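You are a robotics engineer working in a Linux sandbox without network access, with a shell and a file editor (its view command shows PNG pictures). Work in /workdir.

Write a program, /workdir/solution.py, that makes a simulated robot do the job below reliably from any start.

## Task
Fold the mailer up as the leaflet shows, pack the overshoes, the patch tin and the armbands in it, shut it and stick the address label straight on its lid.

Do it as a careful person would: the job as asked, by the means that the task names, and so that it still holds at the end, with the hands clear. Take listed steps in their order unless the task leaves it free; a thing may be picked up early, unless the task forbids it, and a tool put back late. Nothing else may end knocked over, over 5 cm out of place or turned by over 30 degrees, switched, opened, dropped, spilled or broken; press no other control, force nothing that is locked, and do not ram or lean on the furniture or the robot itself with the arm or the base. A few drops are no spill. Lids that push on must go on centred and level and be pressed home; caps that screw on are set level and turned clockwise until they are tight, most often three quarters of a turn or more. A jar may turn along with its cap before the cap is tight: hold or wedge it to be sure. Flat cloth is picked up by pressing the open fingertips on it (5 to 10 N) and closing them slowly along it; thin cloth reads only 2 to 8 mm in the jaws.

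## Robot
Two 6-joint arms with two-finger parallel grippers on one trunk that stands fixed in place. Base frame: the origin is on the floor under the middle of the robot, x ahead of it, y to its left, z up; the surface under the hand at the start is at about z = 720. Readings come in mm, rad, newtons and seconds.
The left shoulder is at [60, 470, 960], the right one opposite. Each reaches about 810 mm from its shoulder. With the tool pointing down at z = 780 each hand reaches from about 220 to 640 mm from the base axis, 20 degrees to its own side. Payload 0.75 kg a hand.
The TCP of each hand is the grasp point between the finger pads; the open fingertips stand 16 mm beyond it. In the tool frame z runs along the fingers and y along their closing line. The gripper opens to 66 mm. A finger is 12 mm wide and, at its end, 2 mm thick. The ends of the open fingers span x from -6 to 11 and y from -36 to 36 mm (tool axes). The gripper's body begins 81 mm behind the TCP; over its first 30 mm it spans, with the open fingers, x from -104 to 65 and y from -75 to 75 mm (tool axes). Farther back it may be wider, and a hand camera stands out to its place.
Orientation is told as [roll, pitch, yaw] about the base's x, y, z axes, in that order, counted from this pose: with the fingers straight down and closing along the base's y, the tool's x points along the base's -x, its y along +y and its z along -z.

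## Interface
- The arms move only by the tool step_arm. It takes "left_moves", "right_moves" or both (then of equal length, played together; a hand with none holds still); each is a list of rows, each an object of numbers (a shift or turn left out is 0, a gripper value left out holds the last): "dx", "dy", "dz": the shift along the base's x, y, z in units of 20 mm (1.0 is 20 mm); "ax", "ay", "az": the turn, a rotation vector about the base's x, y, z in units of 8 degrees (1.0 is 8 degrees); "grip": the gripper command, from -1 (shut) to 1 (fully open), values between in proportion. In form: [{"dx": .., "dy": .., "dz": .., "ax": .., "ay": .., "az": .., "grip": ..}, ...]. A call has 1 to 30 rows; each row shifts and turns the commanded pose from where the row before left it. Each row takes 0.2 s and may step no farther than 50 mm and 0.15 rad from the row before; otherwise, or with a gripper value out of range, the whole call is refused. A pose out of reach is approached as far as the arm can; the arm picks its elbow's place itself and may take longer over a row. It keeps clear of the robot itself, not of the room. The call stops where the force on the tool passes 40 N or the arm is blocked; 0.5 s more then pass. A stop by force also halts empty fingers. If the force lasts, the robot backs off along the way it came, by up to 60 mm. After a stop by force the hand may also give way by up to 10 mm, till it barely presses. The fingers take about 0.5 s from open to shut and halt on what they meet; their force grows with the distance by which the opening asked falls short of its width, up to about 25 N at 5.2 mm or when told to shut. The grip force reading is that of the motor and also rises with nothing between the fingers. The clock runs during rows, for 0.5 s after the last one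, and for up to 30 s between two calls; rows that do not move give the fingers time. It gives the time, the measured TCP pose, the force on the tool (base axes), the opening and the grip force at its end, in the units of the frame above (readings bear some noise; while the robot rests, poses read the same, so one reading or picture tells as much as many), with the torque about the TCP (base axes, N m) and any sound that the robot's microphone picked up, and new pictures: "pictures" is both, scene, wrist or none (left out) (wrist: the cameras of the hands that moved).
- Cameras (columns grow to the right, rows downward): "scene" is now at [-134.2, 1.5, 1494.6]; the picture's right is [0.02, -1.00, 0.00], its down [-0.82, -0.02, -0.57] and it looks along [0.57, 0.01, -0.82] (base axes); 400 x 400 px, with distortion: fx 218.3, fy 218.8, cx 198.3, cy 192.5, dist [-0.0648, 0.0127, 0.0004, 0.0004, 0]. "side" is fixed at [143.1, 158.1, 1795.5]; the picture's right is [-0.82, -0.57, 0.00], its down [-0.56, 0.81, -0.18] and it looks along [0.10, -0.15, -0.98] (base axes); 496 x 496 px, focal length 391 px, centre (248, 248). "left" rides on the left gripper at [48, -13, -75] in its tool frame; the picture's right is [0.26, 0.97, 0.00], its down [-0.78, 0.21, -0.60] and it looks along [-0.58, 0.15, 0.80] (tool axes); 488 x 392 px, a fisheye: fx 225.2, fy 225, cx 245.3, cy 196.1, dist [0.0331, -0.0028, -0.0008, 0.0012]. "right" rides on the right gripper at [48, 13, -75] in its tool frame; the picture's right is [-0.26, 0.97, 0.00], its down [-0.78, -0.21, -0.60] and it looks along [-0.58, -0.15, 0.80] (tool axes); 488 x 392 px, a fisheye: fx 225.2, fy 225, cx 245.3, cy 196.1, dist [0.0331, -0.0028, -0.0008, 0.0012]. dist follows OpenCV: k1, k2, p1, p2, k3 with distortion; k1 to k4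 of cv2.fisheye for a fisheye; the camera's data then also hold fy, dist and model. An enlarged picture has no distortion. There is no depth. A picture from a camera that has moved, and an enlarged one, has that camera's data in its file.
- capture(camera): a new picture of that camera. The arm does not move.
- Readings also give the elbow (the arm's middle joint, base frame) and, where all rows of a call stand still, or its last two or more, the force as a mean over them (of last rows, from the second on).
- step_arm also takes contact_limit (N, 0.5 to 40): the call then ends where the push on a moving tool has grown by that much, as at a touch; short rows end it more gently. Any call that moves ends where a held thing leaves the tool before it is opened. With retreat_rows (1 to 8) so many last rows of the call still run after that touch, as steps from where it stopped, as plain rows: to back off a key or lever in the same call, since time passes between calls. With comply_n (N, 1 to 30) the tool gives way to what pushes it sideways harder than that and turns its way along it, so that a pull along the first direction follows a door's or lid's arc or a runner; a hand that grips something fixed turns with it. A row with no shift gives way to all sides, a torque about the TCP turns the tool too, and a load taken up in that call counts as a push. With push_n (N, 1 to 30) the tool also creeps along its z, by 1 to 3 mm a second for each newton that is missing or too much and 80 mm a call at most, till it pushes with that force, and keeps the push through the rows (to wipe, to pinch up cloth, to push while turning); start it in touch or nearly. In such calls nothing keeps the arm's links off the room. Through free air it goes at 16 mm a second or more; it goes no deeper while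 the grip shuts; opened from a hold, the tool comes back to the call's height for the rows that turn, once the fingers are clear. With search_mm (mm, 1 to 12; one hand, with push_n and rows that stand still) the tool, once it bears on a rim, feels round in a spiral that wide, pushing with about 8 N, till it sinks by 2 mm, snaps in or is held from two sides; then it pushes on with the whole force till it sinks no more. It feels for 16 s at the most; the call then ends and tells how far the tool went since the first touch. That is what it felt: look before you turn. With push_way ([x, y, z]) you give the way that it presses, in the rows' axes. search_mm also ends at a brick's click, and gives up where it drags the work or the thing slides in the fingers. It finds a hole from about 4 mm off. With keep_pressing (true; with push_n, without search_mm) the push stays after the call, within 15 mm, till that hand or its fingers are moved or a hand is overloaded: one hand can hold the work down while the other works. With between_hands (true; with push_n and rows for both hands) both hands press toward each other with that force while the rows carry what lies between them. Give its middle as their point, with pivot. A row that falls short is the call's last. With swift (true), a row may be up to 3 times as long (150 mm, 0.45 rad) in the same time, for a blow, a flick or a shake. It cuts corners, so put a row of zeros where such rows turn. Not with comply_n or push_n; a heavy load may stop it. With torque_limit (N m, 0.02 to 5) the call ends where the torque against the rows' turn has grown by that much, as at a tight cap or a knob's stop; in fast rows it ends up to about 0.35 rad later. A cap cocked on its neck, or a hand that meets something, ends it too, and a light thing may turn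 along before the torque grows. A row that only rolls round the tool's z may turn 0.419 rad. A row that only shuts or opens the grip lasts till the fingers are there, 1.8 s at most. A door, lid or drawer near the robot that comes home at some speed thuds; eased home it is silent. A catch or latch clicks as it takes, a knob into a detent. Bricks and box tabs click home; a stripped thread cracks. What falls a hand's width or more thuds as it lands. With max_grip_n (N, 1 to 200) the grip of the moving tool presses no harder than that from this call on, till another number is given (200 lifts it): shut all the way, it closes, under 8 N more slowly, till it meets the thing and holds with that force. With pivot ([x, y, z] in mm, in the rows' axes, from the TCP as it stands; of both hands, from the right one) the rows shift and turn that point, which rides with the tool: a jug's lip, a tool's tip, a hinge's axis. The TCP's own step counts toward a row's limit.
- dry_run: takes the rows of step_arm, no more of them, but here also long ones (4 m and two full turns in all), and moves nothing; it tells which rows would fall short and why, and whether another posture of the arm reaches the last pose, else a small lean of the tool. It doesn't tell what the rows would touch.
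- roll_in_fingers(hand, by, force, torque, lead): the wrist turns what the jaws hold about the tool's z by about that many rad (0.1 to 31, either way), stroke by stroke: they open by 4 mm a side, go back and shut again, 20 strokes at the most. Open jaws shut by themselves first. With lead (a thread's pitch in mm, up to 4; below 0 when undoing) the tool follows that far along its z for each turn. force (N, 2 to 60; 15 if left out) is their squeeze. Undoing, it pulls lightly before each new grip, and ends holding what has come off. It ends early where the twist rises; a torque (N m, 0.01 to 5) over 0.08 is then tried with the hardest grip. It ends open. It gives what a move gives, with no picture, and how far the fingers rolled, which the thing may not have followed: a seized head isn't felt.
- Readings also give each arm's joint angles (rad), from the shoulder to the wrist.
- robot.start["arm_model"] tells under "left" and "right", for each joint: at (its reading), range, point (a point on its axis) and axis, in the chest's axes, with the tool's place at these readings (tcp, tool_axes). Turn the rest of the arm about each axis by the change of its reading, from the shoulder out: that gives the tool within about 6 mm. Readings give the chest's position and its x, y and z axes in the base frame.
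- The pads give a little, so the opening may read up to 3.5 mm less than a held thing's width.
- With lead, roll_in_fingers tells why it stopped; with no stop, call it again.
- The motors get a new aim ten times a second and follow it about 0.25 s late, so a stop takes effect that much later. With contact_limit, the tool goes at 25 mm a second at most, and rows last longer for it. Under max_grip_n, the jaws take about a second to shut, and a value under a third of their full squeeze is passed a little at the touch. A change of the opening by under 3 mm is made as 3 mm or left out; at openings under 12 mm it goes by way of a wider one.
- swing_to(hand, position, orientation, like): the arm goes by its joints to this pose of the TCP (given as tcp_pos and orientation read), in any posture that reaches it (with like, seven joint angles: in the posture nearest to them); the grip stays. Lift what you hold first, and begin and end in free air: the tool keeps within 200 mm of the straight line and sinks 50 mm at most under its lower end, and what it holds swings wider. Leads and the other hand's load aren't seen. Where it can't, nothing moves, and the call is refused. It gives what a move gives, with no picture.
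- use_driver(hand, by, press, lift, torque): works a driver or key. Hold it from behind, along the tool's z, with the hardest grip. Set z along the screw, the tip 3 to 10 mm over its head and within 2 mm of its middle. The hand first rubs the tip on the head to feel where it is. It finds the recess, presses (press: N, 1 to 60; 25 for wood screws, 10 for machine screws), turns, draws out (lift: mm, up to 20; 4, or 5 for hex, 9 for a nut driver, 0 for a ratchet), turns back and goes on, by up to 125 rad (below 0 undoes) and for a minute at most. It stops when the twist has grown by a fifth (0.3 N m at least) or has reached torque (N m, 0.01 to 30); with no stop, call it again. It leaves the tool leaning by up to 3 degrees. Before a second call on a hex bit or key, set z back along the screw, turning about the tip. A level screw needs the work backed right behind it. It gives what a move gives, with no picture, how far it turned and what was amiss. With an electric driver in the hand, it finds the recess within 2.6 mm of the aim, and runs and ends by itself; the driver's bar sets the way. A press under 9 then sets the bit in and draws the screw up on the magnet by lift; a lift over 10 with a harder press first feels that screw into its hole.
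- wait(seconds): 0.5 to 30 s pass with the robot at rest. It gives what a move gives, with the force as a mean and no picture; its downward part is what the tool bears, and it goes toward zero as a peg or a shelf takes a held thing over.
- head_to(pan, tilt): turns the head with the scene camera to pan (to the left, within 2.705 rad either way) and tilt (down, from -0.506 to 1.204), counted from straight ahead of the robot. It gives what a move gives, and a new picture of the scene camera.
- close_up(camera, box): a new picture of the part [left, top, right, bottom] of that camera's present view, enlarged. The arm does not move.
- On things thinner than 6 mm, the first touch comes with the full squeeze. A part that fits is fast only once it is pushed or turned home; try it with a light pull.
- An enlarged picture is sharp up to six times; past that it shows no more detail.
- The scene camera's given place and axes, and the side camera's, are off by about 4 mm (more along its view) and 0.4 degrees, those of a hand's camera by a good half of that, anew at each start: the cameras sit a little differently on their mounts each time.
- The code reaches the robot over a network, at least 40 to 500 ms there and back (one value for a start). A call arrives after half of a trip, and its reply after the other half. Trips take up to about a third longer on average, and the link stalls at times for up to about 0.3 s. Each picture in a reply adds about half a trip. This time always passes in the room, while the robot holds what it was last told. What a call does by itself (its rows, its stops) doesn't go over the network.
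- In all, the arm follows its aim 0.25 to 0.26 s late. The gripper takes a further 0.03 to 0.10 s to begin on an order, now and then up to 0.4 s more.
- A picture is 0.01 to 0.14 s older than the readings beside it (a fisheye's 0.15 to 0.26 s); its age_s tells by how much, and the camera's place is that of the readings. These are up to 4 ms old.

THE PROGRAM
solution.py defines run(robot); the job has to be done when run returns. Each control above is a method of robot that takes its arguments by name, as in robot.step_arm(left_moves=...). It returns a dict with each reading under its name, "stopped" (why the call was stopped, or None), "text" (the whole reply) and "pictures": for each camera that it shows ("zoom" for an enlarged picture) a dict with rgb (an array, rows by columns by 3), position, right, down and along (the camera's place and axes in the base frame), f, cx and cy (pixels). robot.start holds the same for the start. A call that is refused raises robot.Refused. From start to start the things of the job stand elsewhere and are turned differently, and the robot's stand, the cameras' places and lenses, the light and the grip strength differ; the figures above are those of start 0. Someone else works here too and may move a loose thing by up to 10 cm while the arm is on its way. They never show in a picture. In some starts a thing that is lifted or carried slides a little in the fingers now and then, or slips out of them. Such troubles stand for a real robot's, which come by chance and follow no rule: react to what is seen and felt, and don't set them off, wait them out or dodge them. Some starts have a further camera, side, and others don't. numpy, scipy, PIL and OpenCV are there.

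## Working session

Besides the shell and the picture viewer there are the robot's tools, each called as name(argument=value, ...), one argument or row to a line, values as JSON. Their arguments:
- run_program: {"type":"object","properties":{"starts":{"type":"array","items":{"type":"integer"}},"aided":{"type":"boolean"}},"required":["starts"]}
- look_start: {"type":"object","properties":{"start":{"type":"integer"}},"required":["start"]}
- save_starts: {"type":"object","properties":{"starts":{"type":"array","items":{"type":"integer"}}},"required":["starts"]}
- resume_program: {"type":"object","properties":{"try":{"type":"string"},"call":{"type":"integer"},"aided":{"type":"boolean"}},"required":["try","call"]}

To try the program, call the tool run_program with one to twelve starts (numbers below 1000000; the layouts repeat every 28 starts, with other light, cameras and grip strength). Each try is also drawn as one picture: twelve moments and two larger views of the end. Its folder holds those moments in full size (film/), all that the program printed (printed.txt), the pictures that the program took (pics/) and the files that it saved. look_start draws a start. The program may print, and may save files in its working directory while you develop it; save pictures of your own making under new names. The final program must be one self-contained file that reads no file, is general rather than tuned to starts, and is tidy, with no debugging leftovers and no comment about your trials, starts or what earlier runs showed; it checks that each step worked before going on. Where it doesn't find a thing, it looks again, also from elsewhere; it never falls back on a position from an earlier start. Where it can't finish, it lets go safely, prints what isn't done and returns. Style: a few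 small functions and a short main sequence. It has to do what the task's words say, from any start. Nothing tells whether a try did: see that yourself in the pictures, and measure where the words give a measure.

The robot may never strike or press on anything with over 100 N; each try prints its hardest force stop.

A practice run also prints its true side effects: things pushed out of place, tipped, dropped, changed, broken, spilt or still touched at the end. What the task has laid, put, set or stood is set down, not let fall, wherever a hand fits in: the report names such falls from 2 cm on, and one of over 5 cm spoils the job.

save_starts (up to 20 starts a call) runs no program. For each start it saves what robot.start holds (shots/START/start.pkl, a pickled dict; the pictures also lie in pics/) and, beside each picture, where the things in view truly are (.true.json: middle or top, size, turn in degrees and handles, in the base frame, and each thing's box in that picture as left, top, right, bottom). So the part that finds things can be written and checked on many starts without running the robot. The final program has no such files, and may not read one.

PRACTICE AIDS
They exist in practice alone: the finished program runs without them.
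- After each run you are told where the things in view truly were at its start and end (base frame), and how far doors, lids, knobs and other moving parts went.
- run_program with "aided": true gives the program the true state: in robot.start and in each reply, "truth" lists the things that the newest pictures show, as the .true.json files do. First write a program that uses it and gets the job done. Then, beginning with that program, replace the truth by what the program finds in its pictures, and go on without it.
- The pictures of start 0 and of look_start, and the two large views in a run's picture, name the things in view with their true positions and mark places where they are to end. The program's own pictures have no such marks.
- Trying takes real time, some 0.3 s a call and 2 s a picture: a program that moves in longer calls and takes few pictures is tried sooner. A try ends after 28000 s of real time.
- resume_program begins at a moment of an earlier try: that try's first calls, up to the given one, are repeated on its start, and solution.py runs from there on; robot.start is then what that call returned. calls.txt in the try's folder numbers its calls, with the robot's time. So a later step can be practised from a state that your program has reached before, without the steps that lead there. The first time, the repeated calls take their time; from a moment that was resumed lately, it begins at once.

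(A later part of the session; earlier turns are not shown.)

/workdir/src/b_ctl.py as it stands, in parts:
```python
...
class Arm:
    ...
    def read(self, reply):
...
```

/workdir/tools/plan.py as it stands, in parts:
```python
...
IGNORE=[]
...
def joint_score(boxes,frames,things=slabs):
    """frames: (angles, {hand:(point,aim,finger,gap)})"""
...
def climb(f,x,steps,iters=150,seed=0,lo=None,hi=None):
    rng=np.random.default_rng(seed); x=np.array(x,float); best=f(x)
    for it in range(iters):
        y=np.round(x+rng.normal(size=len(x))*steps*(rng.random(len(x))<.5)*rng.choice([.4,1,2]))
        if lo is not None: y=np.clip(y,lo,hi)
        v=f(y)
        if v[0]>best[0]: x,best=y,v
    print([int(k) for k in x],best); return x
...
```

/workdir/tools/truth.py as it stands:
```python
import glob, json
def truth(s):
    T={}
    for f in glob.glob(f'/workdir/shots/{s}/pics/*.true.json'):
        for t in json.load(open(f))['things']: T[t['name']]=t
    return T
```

```bash
cd /workdir && cat src/dev.py src/exp.py tools/fake.py tools/trace.py tools/last.sh tools/mk.sh; ls runs
```

```text
# ---------------------------------------------------------------- development harness
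import pickle, time, traceback, os, copy
np.set_printoptions(precision=1, suppress=True, linewidth=200)
LOG = []; NOTE = []
def note(*a):
    NOTE.append(f"[{BASE + len(LOG)}] " + " ".join(str(x) for x in a))
BASE = 0
class Recorder:
    def __init__(s, robot):
        s._r = robot; s.start = robot.start; s.Refused = robot.Refused
    def __getattr__(s, name):
        def f(**kw):
            t = time.time(); r = getattr(s._r, name)(**kw)
            LOG.append((name, kw, r, time.time() - t))
            extra = [l for l in r['text'].split('\n') if not l.startswith(('left_', 'right_', 'time', 'chest', 'head', 'left joints', 'right joints', 'taken', 'truth')) and 'of its own' not in l]
            if extra or r['stopped']: note('  TEXT', extra, r['stopped'])
            return r
        return f
def dev_save():
    pickle.dump(LOG, open('log.pkl', 'wb')); open('notes.txt', 'w').write('\n'.join(NOTE) + '\n')
def checkpoint(rig, name):
    r = rig.robot; rig.robot = None
    pickle.dump((BASE + len(LOG), rig.__dict__ | {'arms': {h: a.__dict__ for h, a in rig.arms.items()}}), open(f'cp_{name}.pkl', 'wb')); rig.robot = r
    note('CHECKPOINT', name); print('cp', name, BASE + len(LOG))
def restore(robot, run, name):
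    global BASE
    BASE, d = pickle.load(open(f'/workdir/runs/{run}/cp_{name}.pkl', 'rb'))
    rig = Rig.__new__(Rig); rig.__dict__.update(d); rig.robot = robot
    for h, a in d['arms'].items():
        arm = Arm.__new__(Arm); arm.__dict__.update(a); rig.arms[h] = arm
    return rig
def dbg(rig, point, half=130, cam='side', tag=''):
    """debug picture; also notes the truth"""
    if cam == 'side':
        pic = rig.side; u, v = project(pic, point); w = max(42, pic['f'] * half / ((point - pic['position']) @ pic['along']))
        u, v = np.clip([u, v], w, 496 - w)
        r = rig.call('close_up', camera='side', box=[int(u - w), int(v - w), int(u + w), int(v + w)])
    else:
        scene_zoom(rig, point, half); r = LOG[-1][2]
    note(tag, truth_line(r))
    return r
def truth_line(r):
    T = r.get('truth') or []
    sh = lambda n: ''.join(w[0].upper() if w in ('left', 'right') else w[:2] for w in n.split()[1:])
    return ' '.join([f"{sh(t['name'])}={t['now']:.0f}" for t in T if 'now' in t and abs(t['now']) > 0.6] + [f"{t['name']}@{t['centre']},{t['yaw']},{t.get('tilt')}" for t in T if t['name'] == 'mailer'])
def true_state(rig, tag=None, half=150):
    """box pose (calibrated frame) and hinge angles from the truth of a side zoom"""
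    r = dbg(rig, vec(*rig.blank[:2], 760), half, tag=tag or '')
    T = {t['name']: t for t in r['truth']}
    piv = {'mailer': (0, 0), 'mailer front wall': (0, -54), 'mailer back wall': (0, 54), 'mailer left outer wall': (-93.3, 0), 'mailer right outer wall': (93.3, 0)}
    have = [n for n in piv if n in T]
    if 'mailer' in T:
        m = T['mailer']
        f = lambda x: np.r_[np.concatenate([(rot_z(np.radians(x[2]))[:2, :2] @ piv[n] + x[:2] - np.array(T[n].get('pivot', T[n]['centre'])[:2])) for n in have]), x[2] - m['yaw']]
        x = least_squares(f, np.r_[m['centre'][:2], m['yaw']]).x
        if not hasattr(rig, 'true_off'): rig.true_off = rig.blank - x; note('true_off', rig.true_off)
        rig.blank = x + rig.true_off
    rig.true_things = getattr(rig, 'true_things', {}) | {t[0]: t for t in true_things(r['truth'])}
    rig.true = getattr(rig, 'true', {}) | {TRUE_NAMES[n[7:]]: t['now'] for n, t in T.items() if 'now' in t}
    return rig.true
TRUE_NAMES = {'front wall': 'front', 'back wall': 'back', 'lid': 'lid', 'tuck flap': 'flap'}
for _h in SIDE:
    for _a, _b in (('front ear',) * 2, ('back ear',) * 2, ('lid wing', 'wing'), ('outer wall', 'outer'), ('wall top', 'top'), ('inner wall', 'inner')):
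        TRUE_NAMES[f'{_h} {_a}'] = f'{_h} {_b}'
PARTS = {'rail': ((-26, -75, -127), (19, 75, -95)), 'd405': ((-112, -23, -152), (-58, 23, -100)), 'mount': ((-58, -15, -166), (-24, 15, -116)),
         'fish': ((33, -24, -104), (61, 24, -80)), 'stalk': ((16, -21, -126), (56, 21, -101)), 'motor': ((-32, -37, -186), (24, 37, -127)), 'wrist': ((-38, -36, -250), (30, 36, -186))}
def _surf(lo, hi, d=12):
    g = np.stack(np.meshgrid(*[np.linspace(a, b, max(2, int((b - a) / d) + 1)) for a, b in zip(lo, hi)], indexing='ij'), -1).reshape(-1, 3)
    return g[((g == lo) | (g == hi)).any(1)]
PART_PTS = {k: _surf(*v) for k, v in PARTS.items()}
def finger_pts(gap, s):
    out = []
    for d in list(np.arange(0, 71, 3.5)) + [82, 95]:
        e = min(d, 68)
        for x in np.linspace(-4.85 - .36 * e, 4.85 + .2 * e, 4):
            for y in (min(.1 * d, 7), 2.5 + .42 * e): out.append((x, s * (gap / 2 + y), -d))
    return np.array(out)
def box_dist(P, lo, hi):
    q = np.abs(P - (np.array(lo) + hi) / 2) - (np.array(hi) - lo) / 2
    return np.linalg.norm(np.maximum(q, 0), axis=-1) + np.minimum(q.max(-1), 0)
def poly_dist(P, poly):
    A = np.array(poly, float); B = np.roll(A, -1, 0); d = B - A
    w = P[:, None, :2] - A; t = np.clip((w * d).sum(-1) / (d * d).sum(-1), 0, 1)
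    e = np.linalg.norm(w - t[..., None] * d, axis=-1).min(1)
    cross = ((A[:, 1] > P[:, None, 1]) != (B[:, 1] > P[:, None, 1])) & (P[:, None, 0] < A[:, 0] + w[..., 1] * d[:, 0] / (d[:, 1] + 1e-9))
    return np.hypot(np.where(cross.sum(1) % 2, 0, e), np.maximum(np.abs(P[:, 2]) - 1.5, 0))
def clearances(poses, gaps, qs=None, panels=None, things=(), fingers=False, only=None, far=30):
    """poses: hand -> fingertip pose. Returns sorted list of (distance, what)"""
    out = []; W = {}
    for h, (p, R) in poses.items():
        W[h] = {k: v @ R.T + p for k, v in PART_PTS.items()}
        W[h]['finger'] = np.vstack([finger_pts(gaps[h], s) for s in (1, -1)]) @ R.T + p
        if qs and qs.get(h) is not None:
            pts = chain(h, qs[h])[2]; d = unit(pts[3] - pts[2]); a = unit(np.cross(d, [0, 0, 1])); b = np.cross(d, a)
            W[h]['fore'] = np.array([pts[2] + t * (pts[3] - pts[2]) + 36 * (i * a + j * b) for t in np.linspace(0, 1, 16) for i, j in ((1, 0), (-1, 0), (0, 1), (0, -1), (.8, .8), (-.8, .8), (.8, -.8), (-.8, -.8))])
    pc = {n: (p + R @ vec(*np.mean(PANELS[n][3], 0), 0), np.linalg.norm(np.array(PANELS[n][3]) - np.mean(PANELS[n][3], 0), axis=1).max()) for n, (p, R) in (panels or {}).items()}
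    for h in (only or poses):
        for k, P in W[h].items():
            m = P.mean(0); rad = np.linalg.norm(P - m, axis=1).max() + far
            if k != 'finger': out.append((P[:, 2].min() - TABLE, f'{h} {k}-table'))
            if m[0] - rad < 182 and m[2] - rad < 835: out.append((box_dist(P, (-400, -700, 800), (182, 700, 835)).min(), f'{h} {k}-deck'))
            for n, c, size, yaw in things:
                if P[:, 2].min() < c[2] + size[2] / 2 + far and np.linalg.norm(m - c) < rad + np.linalg.norm(size) / 2:
                    out.append((box_dist((P - c) @ rot_z(np.radians(yaw)), -np.array(size) / 2, np.array(size) / 2).min(), f'{h} {k}-{n}'))
            if panels and (fingers or k != 'finger'):
                for n, (p, R) in panels.items():
                    if np.linalg.norm(m - pc[n][0]) < rad + pc[n][1]:
                        L = (P - p) @ R; L = L[np.abs(L[:, 2]) < far + 2]
                        if len(L): out.append((poly_dist(L, PANELS[n][3]).min(), f'{h} {k}-{n}'))
            for o, (p, R) in poses.items():
                if o != h and np.linalg.norm(m - p + 125 * R[:, 2]) < rad + 135:
                    L = (P - p) @ R
                    for k2, (lo, hi) in PARTS.items(): out.append((box_dist(L, lo, hi).min(), f'{h} {k}-{o} {k2}'))
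    if len(poses) == 2 and np.linalg.norm(poses['left'][0] - poses['right'][0]) < 200:
        out.append((np.linalg.norm(W['left']['finger'][::3, None] - W['right']['finger'][None, ::3], axis=-1).min(), 'finger-finger'))
    return sorted(out)
def true_things(T):
    out = []
    for t in T:
        if t['name'] in ('overshoes', 'patch tin', 'armbands', 'small order board', 'label feeder'): out.append((t['name'], np.array(t['centre']), t['size'], t['yaw']))
    return out
FINGERS = True
def caller():
    import sys
    f = sys._getframe(2); st = []; sw = f.f_code.co_name == 'swing'
    while f:
        if f.f_code.co_name not in ('_checked', 'move', 'swing', 'run', '<module>', 'settle', 'one', 'f') and 'sol' in f.f_code.co_filename: st.append(f'{f.f_code.co_name}:{f.f_lineno}')
        f = f.f_back
    return '<'.join(st[:2]) + (' swing' if sw else '')
_play = Rig.play
def _checked(self, paths, jaws={}, down=False):
    worst = {}; who = caller()
    n = len(next(iter(paths.values())))
    for k in sorted(set(list(range(0, n, 2)) + [n - 1])):
        qs = {h: paths[h][k] if h in paths else a.q for h, a in self.arms.items()}
        for d, w in clearances({h: a.pose(qs[h]) for h, a in self.arms.items()}, {h: a.opening + (jaws.get(h, a.opening) - a.opening) * k / n for h, a in self.arms.items()}, qs, panels=panel_poses(place_of(*self.blank), self.angles) if hasattr(self,'angles') and self.blank is not None else None, things=list(getattr(self, 'true_things', {}).values()), only=list(paths), far=8, fingers=who.endswith('swing'))[:3]:
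            if d < 6 and not ('finger-' in w and w.split('-')[1] in ('overshoes', 'patch tin', 'armbands', 'small order board')): worst[w] = min(worst.get(w, 99), round(d))
    for h, P in paths.items():
        m = min(abs(q[4]) for q in P)
        if m < 0.15: worst[h + ' q5'] = round(float(m), 2)
    if worst: note('  CLEAR', who, {k.replace('right','R').replace('left','L'): v for k, v in worst.items()})
    return _play(self, paths, jaws, down)
if globals().get('CHECK', True): Rig.play = _checked
def where(rig, hand, finger=0):
    a = rig.arms[hand]; p, R = a.pose(); at, B = place_of(*rig.blank)
    return B.T @ (p + R[:, 1] * SIDE[hand] * finger * a.gap / 2 - at) * [SIDE[hand], 1, 1]
def rep(rig, tag, hand=None, finger=0, half=170):
    if hand: note(tag, where(rig, hand, finger), rig.arms[hand].force, round(rig.arms[hand].gap, 1))
    return true_state(rig, '     ' if hand else tag, half)
def look(rig, tag='look'):
    rig.angles = true_state(rig, tag, 200)
def find_obstacles(rig):
    rig.obstacles = {n: (c[0], c[1], yaw, size[0], size[1]) for n, c, size, yaw in rig.true_things.values() if n in ('small order board', 'label feeder')}

_joints = Arm.joints
def _joints2(self, pose, near=None):
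    q = _joints(self, pose, near); e = np.degrees(apart(self.pose(q), pose)[1])
    if e > 6: note('  CLEAR', caller(), {self.hand[0].upper() + ' leant': -round(e)})
    return q
Arm.joints = _joints2
def probe(rig,force,step,aim=(0,10,-90),u=29,lat=0):
    hand='left'
    def at(d, z): return spot(rig, hand, (u,-54-d,z), aim, -1)
    radius=62.7; push=force*unit(vec(1,lat,0))
    rig.move(left=[at(radius + 8, 30), at(radius + 8, 6)])
    rig.move(step=5, free=False, down=True, left=[at(radius + 8, -3), at(radius, -3), pushing(hand, at(radius, -2), push)])
    note('PROBE',force,step)
    for z in (2,9,13,19):
        rig.move(step=step,free=False,left=pushing(hand,at(np.sqrt(radius**2-z*z),z),push))
        n=len(NOTE); true_state(rig,'',170); del NOTE[n:]
        note(z,where(rig,'left',-1),rig.arms['left'].force,rig.arms['left'].gap,rig.true['front'],rig.blank,rig.arms['right'].force)
    ok=rig.true['front']>8
    rig.move(left=at(radius+8,20)); look(rig); return ok
def run(robot):
    robot=Recorder(robot); rig=restore(robot,'038_start9','dragged')
    try:
        rig.grip(left=62)
        rig.swing(left=spot(rig,'left',(30,-124,110),(58,14,-90),-1))
        hold(rig, "right", 3, 5, (105, 36, -100), 19); look(rig)
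        for f,st in ((1.5,1.5),(2.2,1.5),(3,1.5),(3.8,1.5),(4.6,1.5)):
            if probe(rig,f,st): break
    except Exception: print(traceback.format_exc()[-400:])
    finally: dev_save()
"""offline check of the moves: python3 tools/fake.py 'code using rig' layouts..."""
import sys,pickle,subprocess,collections,multiprocessing
subprocess.run('sh /workdir/tools/mk.sh',shell=True,cwd='/workdir')
src=open('/workdir/solution.py').read(); exec(compile(src,'/workdir/solution.py','exec'))
sys.path.insert(0,'/workdir/tools'); from layouts import things as lay_things, rect
def _play(self,paths,jaws={},down=False):
    for h,P in paths.items():
        arm=self.arms[h]; arm.q=arm.aim=P[-1]; p,R=arm.pose()
        if p[2]<TABLE+3:
            q=arm.solve(vec(p[0],p[1],TABLE+3),R,arm.q)
            if q is not None: arm.q=q
        self.rows+=len(P)/len(paths)
    for h,mm in jaws.items(): self.arms[h].opening=self.arms[h].gap=mm
Arm.learn=lambda s:None
def _call(s,name,**k):
    for a in s.arms.values(): a.gap=a.opening
    s.rows+=k.get('seconds',0)*5+4
Rig.call=_call
def look(rig,*a,**k): pass
def rep(*a,**k): pass
def checkpoint(*a): pass
def one(arg):
    code,s=arg; NOTE.clear()
    class R: start=pickle.load(open(f'/workdir/shots/{s}/start.pkl','rb'))
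    rig=Rig(R); T,o=lay_things(s); rig.true_things=o; rig.angles={}; rig.rows=0; rig.T=T
    rig.blank=vec(*T['mailer']['centre'][:2],T['mailer']['yaw'])
    for h,a in rig.arms.items(): a.q=a.aim=a.joints(REST[h]); a.goal=REST[h]
    try: exec(code,globals(),{'rig':rig,'s':s})
    except Trouble as e: note('  CLEAR',caller_of(e),{'TROUBLE '+str(e)[:30]:-99})
    return s,list(NOTE),rig.rows/5
def caller_of(e): return '>'.join(f'{f.name}:{f.lineno}' for f in [f for f in traceback.extract_tb(e.__traceback__) if f.name not in('move','swing','joints','<dictcomp>','<module>','one')][-2:])
if __name__=='__main__':
    L=[int(x) for x in sys.argv[2:]] or [0,3,9,12,20,27]
    with multiprocessing.Pool() as P: res=P.map(one,[(sys.argv[1],s) for s in L])
    W=collections.defaultdict(lambda:collections.defaultdict(list))
    for s,notes,t in res:
        for n in notes:
            if 'CLEAR' in n:
                head,d=n.split('CLEAR ')[1].split(' {',1)
                for k,v in eval('{'+d).items(): W[head][k].append((v,s))
    for head,d in W.items(): print(head,'; '.join(f"{k} {min(v)[0]}@{min(v)[1]}x{len({s for _,s in v})}" for k,v in d.items()))
    print('time',round(max(t for _,_,t in res)))
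"""python3 tools/trace.py run cpRun cpName a b : fingertip places in the box frame for logged calls a..b"""
import sys,pickle
CHECK=False
src=open('/workdir/solution.py').read(); exec(compile(src,'/workdir/solution.py','exec'))
run_,cprun,cp,a,b=sys.argv[1:6]
rig=restore(None,cprun,cp); L=pickle.load(open(f'/workdir/runs/{run_}/log.pkl','rb'))
for k,(name,kw,r,t) in enumerate(L):
    n=BASE+k+1
    if int(a)<=n<=int(b) and 'left_tcp_pos' in r:
        out=[]
        for h,arm in rig.arms.items():
            arm.read(r); p,R=arm.pose(); at,B=place_of(*rig.blank)
            f=[B.T@(p+R[:,1]*s*arm.gap/2-at) for s in (1,-1)]
            out.append(f"{h[0]} {f[0] if arm.gap<2 else str(f[0])+str(f[1])} F{arm.force}")
        print(n,name[:4],[f"{k[0]}{len(v)}" for k,v in kw.items() if 'moves' in k],round(r['time_s'],1),*out)
cd /workdir; d=runs/$(ls runs|tail -1); echo $d; cat $d/notes.txt | cut -c1-220 | sed 's/mailer@//' | awk '{ if ($0 ~ /^\[[0-9]+\]       /) { sub(/^\[[0-9]+\] +/," | "); printf "%s", $0 } else printf "\n%s", $0 } END {print ""}'
cd /workdir; cat src/[a-z]_*.py src/dev.py src/exp.py > solution.py; python3 -c "import ast;ast.parse(open('solution.py').read())"
003_start0
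004_start0
005_start5
006_start5
006_start9
007_start14
007_start9
008_start9
009_start9
010_start9
011_start9
012_start9
013_start9
014_start9
015_start9
016_start9
017_start9
018_start9
019_start9
020_start9
021_start9
022_start9
023_start9
024_start9
025_start9
026_start9
027_start9
028_start9
029_start9
030_start9
031_start9
032_start9
033_start9
034_start9
035_start9
036_start9
037_start9
038_start9
039_start9
040_start9
041_start9
```

```bash
cd /workdir && cat tools/plan.py tools/layouts.py; ls runs/034_start9 runs/034_start9/film
```

```text
import sys, itertools, re
IGNORE=[]
CHECK=False
import glob
for f in sorted(glob.glob('/workdir/src/[a-d]_*.py'))+['/workdir/src/dev.py']: exec(open(f).read())
from scipy.spatial import cKDTree
def bpose(box, hand, point, aim, finger=0, gap=0):
    s=SIDE[hand]; at,B=place_of(*box)
    R=rot_z(np.radians(box[2]+90))@(aim if np.ndim(aim)==2 and s==1 else np.diag([1,-1,1])@aim@np.diag([1,-1,1]) if np.ndim(aim)==2 else tool(s*aim[0],aim[1],s*aim[2]))
    return at+B@(vec(*point)*[s,1,1])-R@vec(0,s*finger*gap/2,0),R
def slabs(box,feeder=232,goods=245):
    at,B=place_of(*box)
    return [('FEEDER',at+B@vec(feeder+150,120,37.5),[300,330,75],box[2]),('GOODS',at+B@vec(-goods-150,60,13),[300,500,26],box[2])]
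def ik(hand,pose,near=None):
    q=joints_for(hand,pose[0]-pose[1]@TIP,pose[1],near)
    if q is None: return None,-1
    w=pose[0]-pose[1]@(TIP+[0,0,HAND])-vec(60,-470*SIDE[hand],960)
    return q,min(604-np.linalg.norm(w),5+100*np.min(np.minimum(q-LIMITS[0],LIMITS[1]-q)[[0,1,3,4,5]]))
def frame(box,angles,things=None,show=3,tag='',**hands):
    poses={h:bpose(box,h,*a) for h,a in hands.items()}; gaps={h:(a[3] if len(a)>3 else 0) for h,a in hands.items()}
    iks={h:ik(h,p) for h,p in poses.items()}
    c=clearances(poses,gaps,{h:v[0] for h,v in iks.items()},panel_poses(place_of(*box),angles),slabs(box) if things is None else things)
    if show: print(tag,{h[0]:round(v[1]) for h,v in iks.items()},[(round(d),w.replace('right','R').replace('left','L')) for d,w in c[:show]])
    return min(c[0][0],min(v[1] for v in iks.values()))
def panel_cloud(box,angles,d=7):
    out=[]
    for n,(p,R) in panel_poses(place_of(*box),angles).items():
        poly=np.array(PANELS[n][3],float); g=np.stack(np.meshgrid(np.arange(poly[:,0].min(),poly[:,0].max(),d),np.arange(poly[:,1].min(),poly[:,1].max(),d),[0]),-1).reshape(-1,3)
        g=np.vstack([g[poly_dist(g,poly)==0],rim(poly,3.0)[0]]); out.append(g@R.T+p)
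    return np.vstack(out)
BODY=np.vstack([_surf(*v,d=20) for v in PARTS.values()])
def search(boxes,hand,frames,aims,top=6,other=None,slab={},fingerw=True):
    """frames: list of (angles, point, finger, gap); one aim for all"""
    pre=[]
    for box in boxes:
        for angles,point,finger,gap in frames:
            cloud=panel_cloud(box,angles)
            if other:
                p,R=bpose(box,'left' if hand=='right' else 'right',*other); cloud=np.vstack([cloud,np.vstack(list(PART_PTS.values())+[finger_pts(0,1),finger_pts(0,-1)])@R.T+p])
            F=np.vstack([finger_pts(gap,s) for s in (1,-1)]); F=F[F[:,2]<-20][::2]
            pre.append((box,cKDTree(cloud),point,finger,gap,F,slabs(box,**slab)))
    res=[]; cut=-99
    for aim in aims:
        worst=(99,'')
        for k,(box,tree,point,finger,gap,F,things) in enumerate(pre):
            p,R=bpose(box,hand,point,aim,finger,gap); m=ik(hand,(p,R))[1]
            if m<5: worst=(-99,'ik'); break
            P=BODY@R.T+p
            c=[(m,'ik'),(P[:,2].min()-TABLE,'table'),(box_dist(P,(-400,-700,800),(182,700,835)).min(),'deck')]+[(box_dist((P-c)@rot_z(np.radians(y)),-np.array(sz)/2,np.array(sz)/2).min(),n) for n,c,sz,y in things]
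            if min(c)[0]>cut:
                L=(tree.data-p)@R; c.append((min(box_dist(L,lo,hi).min() for lo,hi in PARTS.values())-1.5,'panel'))
                if fingerw: c.append(((tree.query(F@R.T+p)[0].min()-3)*4+2,'finger'))
            worst=min(worst,(min(c)[0],min(c)[1]+str(k)))
            if worst[0]<cut: break
        if worst[0]>cut:
            res.append((round(worst[0],1),aim,worst[1])); res.sort(key=lambda r:-r[0]); res=res[:top]
            if len(res)==top: cut=res[-1][0]
    return res
def aims(towards=range(-30,200,15),leans=range(0,76,10),yaws=range(-180,180,15)):
    return [(t,l,y) for l in leans for t in (towards if l else [0]) for y in yaws]
def on_panel(name,angles,u,v,w=0):
    P=panel_poses((vec(0,0,0),np.eye(3)),angles)[name]; B=rot_z(-np.pi/2); return P[0]+P[1]@vec(u,v,w),B@P[1]@B.T
def pr(tag,res): print(tag,[(float(a),b,c) for a,b,c in res])

def show(tag,boxes,angles,**hands):
    """angles are for the true left/right names"""
    out=[]
    for box in boxes:
        poses={h:bpose(box,h,*a) for h,a in hands.items()}; gaps={h:(a[3] if len(a)>3 else 0) for h,a in hands.items()}
        iks={h:ik(h,x) for h,x in poses.items()}
        c=clearances(poses,gaps,{h:v[0] for h,v in iks.items()},panel_poses(place_of(*box),angles),slabs(box))
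        out.append(' '.join(f"{h[0]}{v[1]:.0f}"+('' if v[0] is None else '('+','.join(f'{x:.1f}' for x in v[0][3:])+')') for h,v in iks.items())+f" {c[0][0]:.0f} "+c[0][1].replace('right','R').replace('left','L'))
    print(tag,' | '.join(out))
def score(boxes,hand,fr,aim,things,other=None):
    angles,point,finger,gap=fr; worst=(99,'')
    for box in boxes:
        p,R=bpose(box,hand,point,aim,finger,gap); q,m=ik(hand,(p,R))
        poses={hand:(p,R)}; gaps={hand:gap}
        if other:
            o='left' if hand=='right' else 'right'; poses[o]=bpose(box,o,*other); gaps[o]=0
        c=clearances(poses,gaps,{hand:q},panel_poses(place_of(*box),angles),things(box),only=[hand],far=20)
        c=[x for x in c if not ('finger-' in x[1] and 'finger-finger' not in x[1] and 'deck' not in x[1] and 'FEEDER' not in x[1] and 'GOODS' not in x[1])]
        worst=min(worst,c[0],(m,'ik'))
    return worst
def chain_search(boxes,hand,frames,aim,things=slabs,other=None,cap=15,pen=0.06):
    """greedy: each frame's aim is refined from the one before"""
    out=[]
    for fr in frames:
        start=np.array(aim,float); f=lambda a: min(cap,score(boxes,hand,fr,tuple(a),things,other)[0])-pen*np.linalg.norm((a-start)*[.7,1,.7])
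        best=start.copy(); fb=f(best)
        for st in (12,6,3):
            for _ in range(6):
                cands=[best+st*np.array(d)*[1.3,.6,1.3] for d in itertools.product((-1,0,1),repeat=3) if 0<sum(map(abs,d))<3]
                v=[f(c) for c in cands]; k=int(np.argmax(v))
                if v[k]<=fb+.05: break
                best,fb=cands[k],v[k]
        aim=tuple(int(round(x)) for x in best); sc=score(boxes,hand,fr,aim,things,other); print('  ',np.round(fr[1]),aim,round(sc[0],1),sc[1]); out.append(aim)
    return out
def opt_path(boxes,hand,mk,way,things=slabs,other=None,cap=14,iters=500,free=None,seed=0):
    """way: list of (params..., aim); mk(*params) -> frame. Random local search on the aims."""
    rng=np.random.default_rng(seed); P=np.array([w[:-1] for w in way],float); A=np.array([w[-1] for w in way],float); n=len(way)
    def seg(A,k):
        worst=(99,''); tot=0
        R0,R1=tool(*A[k]),tool(*A[k+1])
        for t in ((0,.33,.67,1) if k==n-2 else (0,.33,.67)):
            R=turn(t*turn_of(R1@R0.T))@R0; o=other(*(P[k]+t*(P[k+1]-P[k]))) if callable(other) else other
            sc=score(boxes,hand,mk(*(P[k]+t*(P[k+1]-P[k]))),R,things,o); worst=min(worst,sc); tot+=max(0,cap-sc[0])**2
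        return tot+np.degrees(np.linalg.norm(turn_of(R1@R0.T)))**2*0.02,worst
    S=[seg(A,k) for k in range(n-1)]
    for it in range(iters):
        k=rng.integers(n); m=min(n,k+rng.integers(1,3)); B=A.copy(); B[k:m]+=np.round(rng.normal(size=3)*[9,4,12]*rng.choice([.4,1,1.6]))
        if free and not all(free(j,B[j]) for j in range(k,m)): continue
        ks=range(max(0,k-1),min(n-1,m)); new={j:seg(B,j) for j in ks}
        if sum(v[0] for v in new.values())<sum(S[j][0] for j in ks):
            A=B
            for j in ks: S[j]=new[j]
    print(', '.join(str(tuple(w[:-1])+(tuple(int(x) for x in a),)) for w,a in zip(way,A)))
    print([(round(float(s[1][0])),s[1][1].replace('right ','').replace('left ','L')) for s in S])
def best_aim(boxes,hand,frames,cands,things=slabs,top=6,fingers=True):
    """frames: (angles, point, finger, gap, other) ; other=(point,aim,finger,gap) or None"""
    res=[]; cut=-99; o='left' if hand=='right' else 'right'
    for aim in cands:
        worst=(99,'')
        for box in boxes:
            for k,(angles,point,finger,gap,other) in enumerate(frames):
                p,R=bpose(box,hand,point,aim,finger,gap); q,m=ik(hand,(p,R))
                if m<max(3,cut): worst=(-99,'ik'); break
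                poses={hand:(p,R)}; gaps={hand:gap}
                if other: poses[o]=bpose(box,o,*other); gaps[o]=other[3] if len(other)>3 else 0
                c=clearances(poses,gaps,{hand:q},panel_poses(place_of(*box),angles),things(box),far=25,only=None if other else [hand])
                c=[x for x in c if hand in x[1].split('-')[0] or '-'+hand+' ' in x[1] and x[1].split(' ')[-1] in PARTS or x[1]=='finger-finger']
                worst=min(worst,(c[0][0],c[0][1].replace('right ','').replace('left ','L')+str(k)),(m,'ik'))
                if worst[0]<cut: break
            if worst[0]<cut or worst[0]==-99: break
        if worst[0]>cut:
            res.append((round(worst[0],1),aim,worst[1])); res.sort(key=lambda r:-r[0]); res=res[:top]
            if len(res)==top: cut=res[-1][0]
    return res
def joint_score(boxes,frames,things=slabs):
    """frames: (angles, {hand:(point,aim,finger,gap)})"""
    worst=(99,'')
    for box in boxes:
        for k,(angles,hands) in enumerate(frames):
            poses={h:bpose(box,h,*a) for h,a in hands.items()}; gaps={h:(a[3] if len(a)>3 else 0) for h,a in hands.items()}
            iks={h:ik(h,x) for h,x in poses.items()}
            c=clearances(poses,gaps,{h:v[0] for h,v in iks.items()},panel_poses(place_of(*box),angles),things(box),far=25)
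            c=[x for x in c if not any(re.search(p,x[1]) for p in IGNORE)] or [(30,'far')]
            worst=min(worst,(round(float(c[0][0]),1),c[0][1].replace('right','R').replace('left','L')+str(k)),(round(float(min(v[1] for v in iks.values())),1),'ik'+str(k)))
    return worst
def climb(f,x,steps,iters=150,seed=0,lo=None,hi=None):
    rng=np.random.default_rng(seed); x=np.array(x,float); best=f(x)
    for it in range(iters):
        y=np.round(x+rng.normal(size=len(x))*steps*(rng.random(len(x))<.5)*rng.choice([.4,1,2]))
        if lo is not None: y=np.clip(y,lo,hi)
        v=f(y)
        if v[0]>best[0]: x,best=y,v
    print([int(k) for k in x],best); return x
def tune(boxes,mk,way,steps,lo,hi,iters=400,cap=18,seed=0,things=slabs,smooth=0.01):
    """way: rows (fixed..., free...) with the last three an aim; steps/lo/hi for every column (0 = fixed). mk(row_without_aim, R) -> frames"""
    rng=np.random.default_rng(seed); A=np.array(way,float); n=len(A); steps=np.array(steps,float)
    def seg(A,k):
        R0,R1=tool(*A[k,-3:]),tool(*A[k+1,-3:]); w=turn_of(R1@R0.T); worst=(99,''); tot=0
        for t in ((0,.5,1) if k==n-2 else (0,.5)):
            sc=joint_score(boxes,mk(*(A[k,:-3]+t*(A[k+1,:-3]-A[k,:-3])),turn(t*w)@R0),things); worst=min(worst,sc); tot+=max(0,cap-sc[0])**2
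        return tot+smooth*(np.degrees(np.linalg.norm(w))**2+((A[k,:-3]-A[k+1,:-3])[steps[:-3]>0]**2).sum()),worst
    S=[seg(A,k) for k in range(n-1)]
    for it in range(iters):
        c=np.array([s[0] for s in S])+1; k=min(n-1,rng.choice(n-1,p=c/c.sum())+rng.integers(2)); a,b=max(0,k-rng.integers(2)*rng.integers(3)),min(n,k+1+rng.integers(2)*rng.integers(3))
        B=A.copy(); B[a:b]+=np.round(rng.normal(size=len(steps))*steps*rng.choice([.4,1,2])*(rng.random(len(steps))<.7)); B=np.where(steps>0,np.clip(B,lo,hi),A)
        ks=range(max(0,a-1),min(n-1,b)); new={j:seg(B,j) for j in ks}
        if sum(v[0] for v in new.values())<sum(S[j][0] for j in ks):
            A=B
            for j in ks: S[j]=new[j]
    print(', '.join(str(tuple(int(x) for x in r[:-3])+(tuple(int(x) for x in r[-3:]),)) for r in A)); print([(round(s[1][0]),s[1][1]) for s in S])
import sys; sys.path.insert(0,'/workdir/tools')
import numpy as np
from truth import truth
def rect(c,size,yaw):
    a=np.radians(yaw); R=np.array([[np.cos(a),-np.sin(a)],[np.sin(a),np.cos(a)]])
    return np.array([[1,1],[1,-1],[-1,-1],[-1,1]])*np.array(size[:2])/2@R.T+np.array(c[:2])
def things(s):
    T=truth(s); out={}
    for n in ('overshoes','patch tin','armbands','small order board','label feeder'):
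        if n in T: out[n]=(n,np.array(T[n]['centre']),T[n]['size'],T[n]['yaw'])
    if 'label feeder' not in out:
        l=T['address label']; a=np.radians(l['yaw']+90)
        out['label feeder']=('label feeder',np.r_[np.array(l['centre'][:2])+43*np.array([np.cos(a),np.sin(a)]),757.5],[120,118,75],l['yaw'])
    if 'small order board' not in out:
        a,b=np.array(T['overshoes']['centre']),np.array(T['armbands']['centre']); out['small order board']=('small order board',np.r_[((a*1.1+b)/2.1)[:2],724.5],[270,150,9],np.degrees(np.arctan2(*(a-b)[1::-1])))
    return T,out
if __name__=='__main__':
    for s in range(28):
        T,o=things(s); row=[]
        def span(n,x0,x1):
            P=rect(*o[n][1:]); Q=np.vstack([np.linspace(a,b,60) for a,b in zip(P,np.roll(P,-1,0))]); Q=Q[(Q[:,0]>x0)&(Q[:,0]<x1)]
            return (Q[:,1].min(),Q[:,1].max()) if len(Q) else (700,-700)
        for xc in (290,330,375):
            row.append((int(span('small order board',xc-55,xc+55)[0]),int(span('label feeder',xc-55,xc+55)[1])))
        m=T['mailer']
        print(s,m['centre'][:2],m['yaw'],'|',row,[a-b for a,b in row],'feeder',o['label feeder'][1][:2].round(),'all',int(span('small order board',0,900)[0]),int(span('label feeder',0,900)[1]))
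runs/034_start9:
calls.txt
cp_back.pkl
cp_ears.pkl
cp_front1.pkl
cp_walls.pkl
film
film.png
log.pkl
notes.txt
pics
printed.txt
solution.py

runs/034_start9/film:
00_161s.png
01_181s.png
02_191s.png
03_213s.png
04_238s.png
05_271s.png
06_291s.png
07_329s.png
08_371s.png
09_414s.png
10_436s.png
11_480s.png
```

View /workdir/runs/034_start9/film.png

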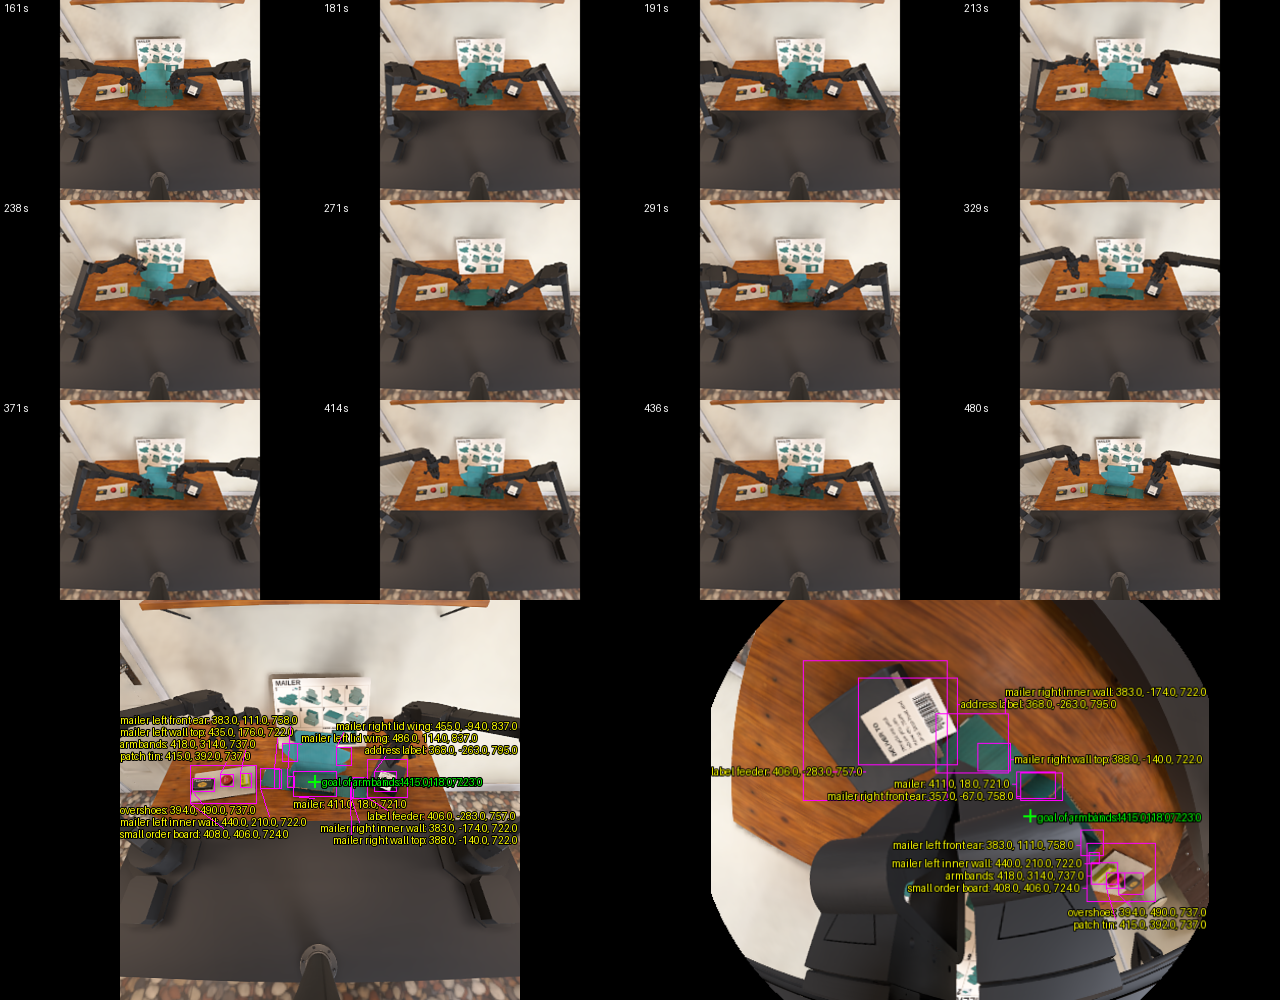

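```bash
cd /workdir && cat runs/034_start9/notes.txt | cut -c1-200 | head -70; grep -n "def raise_front_wall" -A22 runs/034_start9/solution.py; grep -n "^def pry" -A14 runs/034_start9/solution.py
```

```text
[99]   CLEAR press:664<hold:682 {'R d405-R top': 0, 'R d405-table': 2, 'R d405-R outer': 2}
[101] look bawa=36 frwa=1 Rwato=1 mailer@[380.0, 30.0, 721.0],-90.0,0
[102]   CLEAR pry:726<raise_front_wall:778 {'L rail-deck': 5}
[104] pried [ 34.9 -97.7  34.1] [-10.3   3.6  -9.2] 63.5
[105]       frwa=34 bawa=36 Rouwa=1 Rfrea=1 mailer@[387.0, 30.0, 721.0],-93.0,0
[107] look frwa=12 bawa=36 Rouwa=1 Rfrea=1 mailer@[387.0, 30.0, 721.0],-93.0,0
[109] up [ 46.4 -42.   49.7] [-11.1   8.    4. ] 40.3
[110]       frwa=97 bawa=36 Rouwa=1 Rfrea=1 mailer@[392.0, 29.0, 721.0],-94.0,0
[115] look frwa=52 bawa=36 Rfrea=1 mailer@[387.0, 25.0, 722.0],-94.0,0
[115] CHECKPOINT front1
[124] look frwa=45 Lliwi=2 Rfrea=1 bawa=36 mailer@[389.0, 27.0, 721.0],-94.0,0
[134] look Rwato=1 Lliwi=3 Rfrea=1 li=2 tufl=-1 bawa=59 mailer@[378.0, 24.0, 722.0],-90.0,0
[134]   CLEAR set_crease:793<crease_walls:825 {'L fish-L wing': 0, 'L rail-flap': 6}
[135] over [54.8 13.6 46.2] [-8.9  9.   7.4] 0.0
[136]       Rwato=1 Rfrea=1 Lliwi=3 Lbaea=-1 Rbaea=-2 bawa=136 li=2 mailer@[378.0, 24.0, 722.0],-90.0,0
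[137] 12 [53.3 12.5 39.7] [ 9.9 -1.8  7.1] 0.0
[138]       Rwato=1 Rfrea=1 Lbaea=-8 Lliwi=3 Rbaea=-8 bawa=141 li=2 mailer@[378.0, 24.0, 721.0],-90.0,0
[139] 20 [52.7  9.2 35. ] [ 7.7  3.4 24.1] 0.0
[140]       Rwato=1 Rfrea=1 Lbaea=-18 Lliwi=3 Rbaea=-18 bawa=146 li=2 mailer@[378.0, 24.0, 721.0],-90.0,0
[141] 26 [52.8  7.  32. ] [ 9.2  0.  24.7] 0.0
[142]       Rwato=1 Rfrea=1 Lbaea=-28 Lliwi=3 bawa=149 Rbaea=-28 mailer@[378.0, 24.0, 721.0],-90.0,0
[143] 30 [53.1  6.4 30.2] [ 9.4 -3.9 23.9] 0.0
[144]       Rwato=1 Rfrea=1 Lbaea=-35 Lliwi=3 bawa=151 Rbaea=-35 mailer@[378.0, 24.0, 721.0],-90.0,0
[145] held [53.8  1.3 20.9] [ 6.4 -7.2 13.7] 0.0
[146]       Rwato=1 Lbaea=-73 Rliwi=-14 Rfrea=1 bawa=161 Lliwi=3 Rbaea=-73 mailer@[377.0, 25.0, 721.0],-89.0,0
[147] eased [54.2  7.3 40.3] [ 7.4 -6.  -7. ] 0.0
[148]       Rwato=1 Rfrea=1 Lbaea=-40 Lliwi=3 Rliwi=-1 bawa=144 Rbaea=-40 mailer@[377.0, 25.0, 722.0],-89.0,0
[148]   CLEAR set_crease:803<crease_walls:825 {'L fish-L wing': 0}
[152] look Rwato=1 Rfrea=1 Rbaea=-40 Rliwi=-1 frwa=44 bawa=98 mailer@[377.0, 25.0, 722.0],-89.0,0
[152] CHECKPOINT back
[155]   CLEAR set_crease:793<crease_walls:833 {'L rail-flap': 1, 'L rail-lid': 1}
[156] over [32.7 -2.1 51.7] [-11.3  10.2   8.8] 34.2
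[157]       Rwato=1 Rfrea=-24 frwa=106 bawa=97 Rbaea=-40 Lliwi=3 mailer@[397.0, 20.0, 722.0],-96.0,0
[158] 12 [ 42.6 -23.   33.7] [-2.8 -5.5  9.4] 34.2
[159]       Rwato=1 Rfrea=-20 frwa=122 bawa=97 Rbaea=-40 mailer@[397.0, 21.0, 722.0],-97.0,0
[160] 20 [ 43.2 -17.2  27.9] [-13.2  10.9  14.3] 34.2
[161]       Rfrea=-18 Rwato=1 frwa=139 Lfrea=-3 bawa=97 Rbaea=-40 mailer@[398.0, 21.0, 721.0],-97.0,0
[162] 26 [ 43.  -15.9  26.6] [-6.4  1.4 18.2] 34.2
[163]       Rfrea=-17 Rwato=1 frwa=142 Lfrea=-10 bawa=97 Rbaea=-40 Lbaea=-40 mailer@[398.0, 21.0, 721.0],-97.0,0
[164] 30 [ 42.8 -15.2  25.4] [-2.8 -7.  21.1] 34.5
[165]       Rfrea=-17 Rwato=1 frwa=144 Lfrea=-15 bawa=97 Rbaea=-40 Lbaea=-40 mailer@[398.0, 21.0, 721.0],-97.0,0
[166] held [ 42.9 -15.2  25.1] [-2.2 -4.3 18.4] 34.2
[167]       Rfrea=-20 Rwato=1 frwa=145 Lfrea=-19 bawa=97 Rbaea=-40 Lbaea=-40 mailer@[398.0, 21.0, 721.0],-97.0,0
[168] eased [ 40.7 -13.8  38.4] [-1.8  2.2 -8.1] 33.9
[169]       Rfrea=-16 Rwato=1 frwa=139 Lfrea=-11 bawa=97 Rbaea=-40 mailer@[398.0, 21.0, 722.0],-97.0,0
[175] look Lliwi=2 Rliwi=-1 Rfrea=-8 Rwato=1 Lfrea=-8 mailer@[390.0, 21.0, 722.0],-95.0,0
[175] CHECKPOINT walls
[177]   CLEAR brace:871<fold_ears:890 {'L rail-flap': 0, 'L rail-lid': 0, 'L rail-L wing': 0}
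[178]   CLEAR brace:872<fold_ears:890 {'L rail-L wing': 0, 'L rail-lid': 0}
[179]   CLEAR brace:873<fold_ears:890 {'L rail-L wing': 0, 'L rail-lid': 0, 'L rail-back': 2}
[181] look frwa=82 bawa=85 Lfrea=-8 Lbaea=-40 Lliwi=2 Rfrea=-8 mailer@[391.0, 20.0, 721.0],-95.0,0
[184]   CLEAR fold_ear:858<fold_ears:894 {'R fish-label feeder': 6}
[186] back ear [59.  48.8 32.3] [-4.3 -4.4  6.9] 0.0
[187]       Rbaea=-40 frwa=82 bawa=85 Rliwi=-1 Lfrea=-8 Rwato=1 Rfrea=-8 mailer@[392.0, 19.0, 721.0],-95.0,0
[189] look Rliwi=-1 frwa=82 bawa=85 Lfrea=-8 Lbaea=-40 Rbaea=-40 mailer@[393.0, 19.0, 721.0],-95.0,0
[193] front ear [ 53.2 -43.3  32.9] [-4.  -8.   3.9] 0.0
[194]       Rfrea=164 frwa=72 bawa=85 Lfrea=-8 Lbaea=-40 Rwato=1 Rbaea=-40 mailer@[393.0, 19.0, 721.0],-95.0,0
[196] look frwa=71 bawa=85 Lfrea=-8 Rfrea=97 Rliwi=-1 Lbaea=-40 mailer@[393.0, 19.0, 721.0],-95.0,0
[198]   CLEAR fold_ears:896 {'L rail-L wing': 2, 'L rail-lid': 3}
[205]   CLEAR brace:872<fold_ears:890 {'R rail-R wing': 0, 'R rail-lid': 1}
[206]   CLEAR brace:873<fold_ears:890 {'R rail-R wing': 1, 'R rail-lid': 1, 'R rail-back': 6, 'R rail-R back ear': 3}
[208] look Rfrea=93 frwa=71 bawa=85 Rbaea=-40 Rliwi=-1 Lfrea=-8 mailer@[402.0, 21.0, 721.0],-96.0,0
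[213] back ear [38.  42.6 50.3] [-7.5 -1.5 16.8] 0.0
[214]       Lbaea=155 Rfrea=89 frwa=71 bawa=89 Lliwi=-2 li=-3 Louwa=1 Rbaea=-40 Lfrea=-8 mailer@[407.0, 19.0, 721.0],-98.0,0
[216] look Lliwi=-2 Rfrea=88 frwa=71 bawa=88 Lbaea=73 Rbaea=-40 Louwa=1 mailer@[408.0, 19.0, 721.0],-99.0,0
[220] front ear [ 57.9 -46.6  34.5] [ 9.2 -7.3 -5.6] 0.0
[221]       Lfrea=163 frwa=70 Rfrea=84 bawa=88 Lbaea=73 Louwa=1 Rbaea=-40 mailer@[408.0, 19.0, 721.0],-99.0,0
[223] look frwa=70 Rfrea=84 bawa=88 Lliwi=-2 Lfrea=97 Rbaea=-40 Lbaea=73 li=-1 mailer@[408.0, 19.0, 721.0],-99.0,0
[225]   CLEAR fold_ears:896 {'R rail-R wing': 4, 'R rail-lid': 6}
[230] look Lliwi=-2 Rliwi=-1 Rfrea=84 Lfrea=96 mailer@[411.0, 18.0, 721.0],-98.0,0
769:def raise_front_wall(rig):
770-    """Pry the front wall up and push it upright."""
771-    def edge(d, z, u=50):
772-        return spot(rig, "left", (u, -54 - d, z), (58, 14, -90), -1)
773-
774-    rig.grip(left=62)
775-    rig.swing(left=edge(70, 110, 30))
776-    hold(rig, "right", 3, 5, (105, 36, -100), 20)
777-    look(rig)
778-    pry(rig, "left", lambda d, z: (29, -54 - d, z), 62.7, (0, 10, -90), -1, force=7)
779-    rep(rig,'pried','left',-1)
780-    rig.move(left=[edge(62, 48, 35), edge(70, 35), edge(69, 9)])
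781-    look(rig)
782-    rig.move(step=6, free=False, jaws={"left": 40}, left=[edge(*vec(*arc(63, a)) - (4 - a / 8, 14)) for a in (25, 40, 55, 70, 85, 103)])
783-    rig.call("wait", seconds=2)
784-    rep(rig,'up','left',-1)
785-    rig.move(left=[edge(20, 50), edge(50, 50), edge(50, 90)])
786-    rig.angles["front"] = 50
787-    leave(rig, "right", 20, 80)
788-
789-
790-def set_crease(rig, wall, way, last):
791-    """Push a wall far over and keep it there, so that it will stand upright by itself."""
718:def pry(rig, hand, point, radius, aim, finger, upto=40, force=8.0):
719-    """Raise a flat panel by pushing on its edge. point(d, z) lies d from the crease at height z."""
720-    def at(d, z):
721-        return spot(rig, hand, point(d, z), aim, finger)
722-
723-    push = force * (at(0, 0)[0] - at(1, 0)[0])
724-    rig.move(**{hand: [at(radius + 8, 30), at(radius + 8, 7)]})
725-    rig.settle(hand, within=2)
726-    rig.move(step=5, free=False, **{hand: [at(radius + 8, -3), pushing(hand, at(radius, -2), push)]})
727-    rig.move(step=4, free=False, **{hand: [pushing(hand, at(*arc(radius, angle, 2)), push) for angle in range(8, upto + 1, 8)]})
728-# ---------------------------------------------------------------- folding
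729-
730-def raise_back_wall(rig):
731-    """Pry the lid's left wing up, take it in the jaws and stand the back wall up by it."""
732-    def left(*args):
```

```bash
cd /workdir && cat > /tmp/p1.py <<'EOF'
exec(open('/workdir/tools/plan.py').read())
IGNORE[:]=['finger-(base|front|back|left|right)']
boxes=[(378,27,-90),(384,-40,-93),(384,90,-87)]
def f(x):
    u,v,t,l,y,t2,l2,y2=x
    frames=[]
    for a,d in ((0,71),(0,58),(20,55),(40,42)):
        z=0 if a==0 else 63*np.sin(np.radians(a))
        frames.append(({'back':38,'front':a},{'right':((-u,v,3),(t,l,y),0,0),'left':((u,-54-d,z+1),(t2,l2,y2),-1,62)}))
    return joint_score(boxes,frames)
for l2 in (0,5,10):
    climb(f,[20,5,105,36,-100,0,l2,-90],np.array([3,4,8,4,10,0,0,3]),iters=250,lo=[18,-20,30,0,-180,0,l2,-97],hi=[60,10,180,50,180,0,l2,-83])
EOF
time python3 /tmp/p1.py
```

```text
[18, 10, 101, 41, -108, 0, 0, -84] (3.5, 'L fish-R rail3')
[18, -2, 105, 41, -108, 0, 5, -84] (3.6, 'ik0')
[18, -3, 103, 40, -109, 0, 10, -88] (5.7, 'L fish-R rail3')
real	1m28.283s
user	1m25.587s
sys	0m1.987s
```

```bash
cd /workdir && cat > /tmp/p1.py <<'EOF'
exec(open('/workdir/tools/plan.py').read())
import sys
IGNORE[:]=['finger-(base|front|back|left|right)']
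boxes=[(381,-40,-92),(381,90,-88)]
def f(x):
    u,v,t,l,y,g,l2,y2=x
    if g*np.sin(np.radians(l2))<4.6: return (-99,'gap')
    frames=[]
    for a,d in ((0,69),(10,55),(40,42)):
        z=0 if a==0 else 63*np.sin(np.radians(a))
        frames.append(({'back':38,'front':a},{'right':((-u,v,3),(t,l,y),0,0),'left':((u,-54-d,z+1),(0,l2,y2),-1,g)}))
    return joint_score(boxes,frames)
for y in eval(sys.argv[1]):
    climb(f,[20,5,100,34,y,40,7,-90],np.array([3,4,8,4,14,5,1,3]),iters=260,lo=[18,-20,30,0,-200,10,3,-97],hi=[60,8,180,50,200,66,14,-83])
EOF
python3 /tmp/p1.py "(-108,-60,0)" & python3 /tmp/p1.py "(40,90,170)"; wait
```

```text
[18, 8, 95, 38, -85, 46, 7, -87] (9.5, 'ik0')
[18, 7, 97, 38, -97, 45, 6, -84] (8.5, 'R d405-R outer0')
[18, -2, 101, 48, 67, 46, 7, -83] (6.0, 'R fish-base0')
[19, -1, 97, 48, 59, 45, 8, -87] (6.8, 'R fish-base0')
[18, 3, 99, 36, 89, 44, 8, -84] (5.6, 'L rail-R d4052')
[18, -1, 103, 48, 200, 55, 10, -88] (5.9, 'R rail-R outer0')
```

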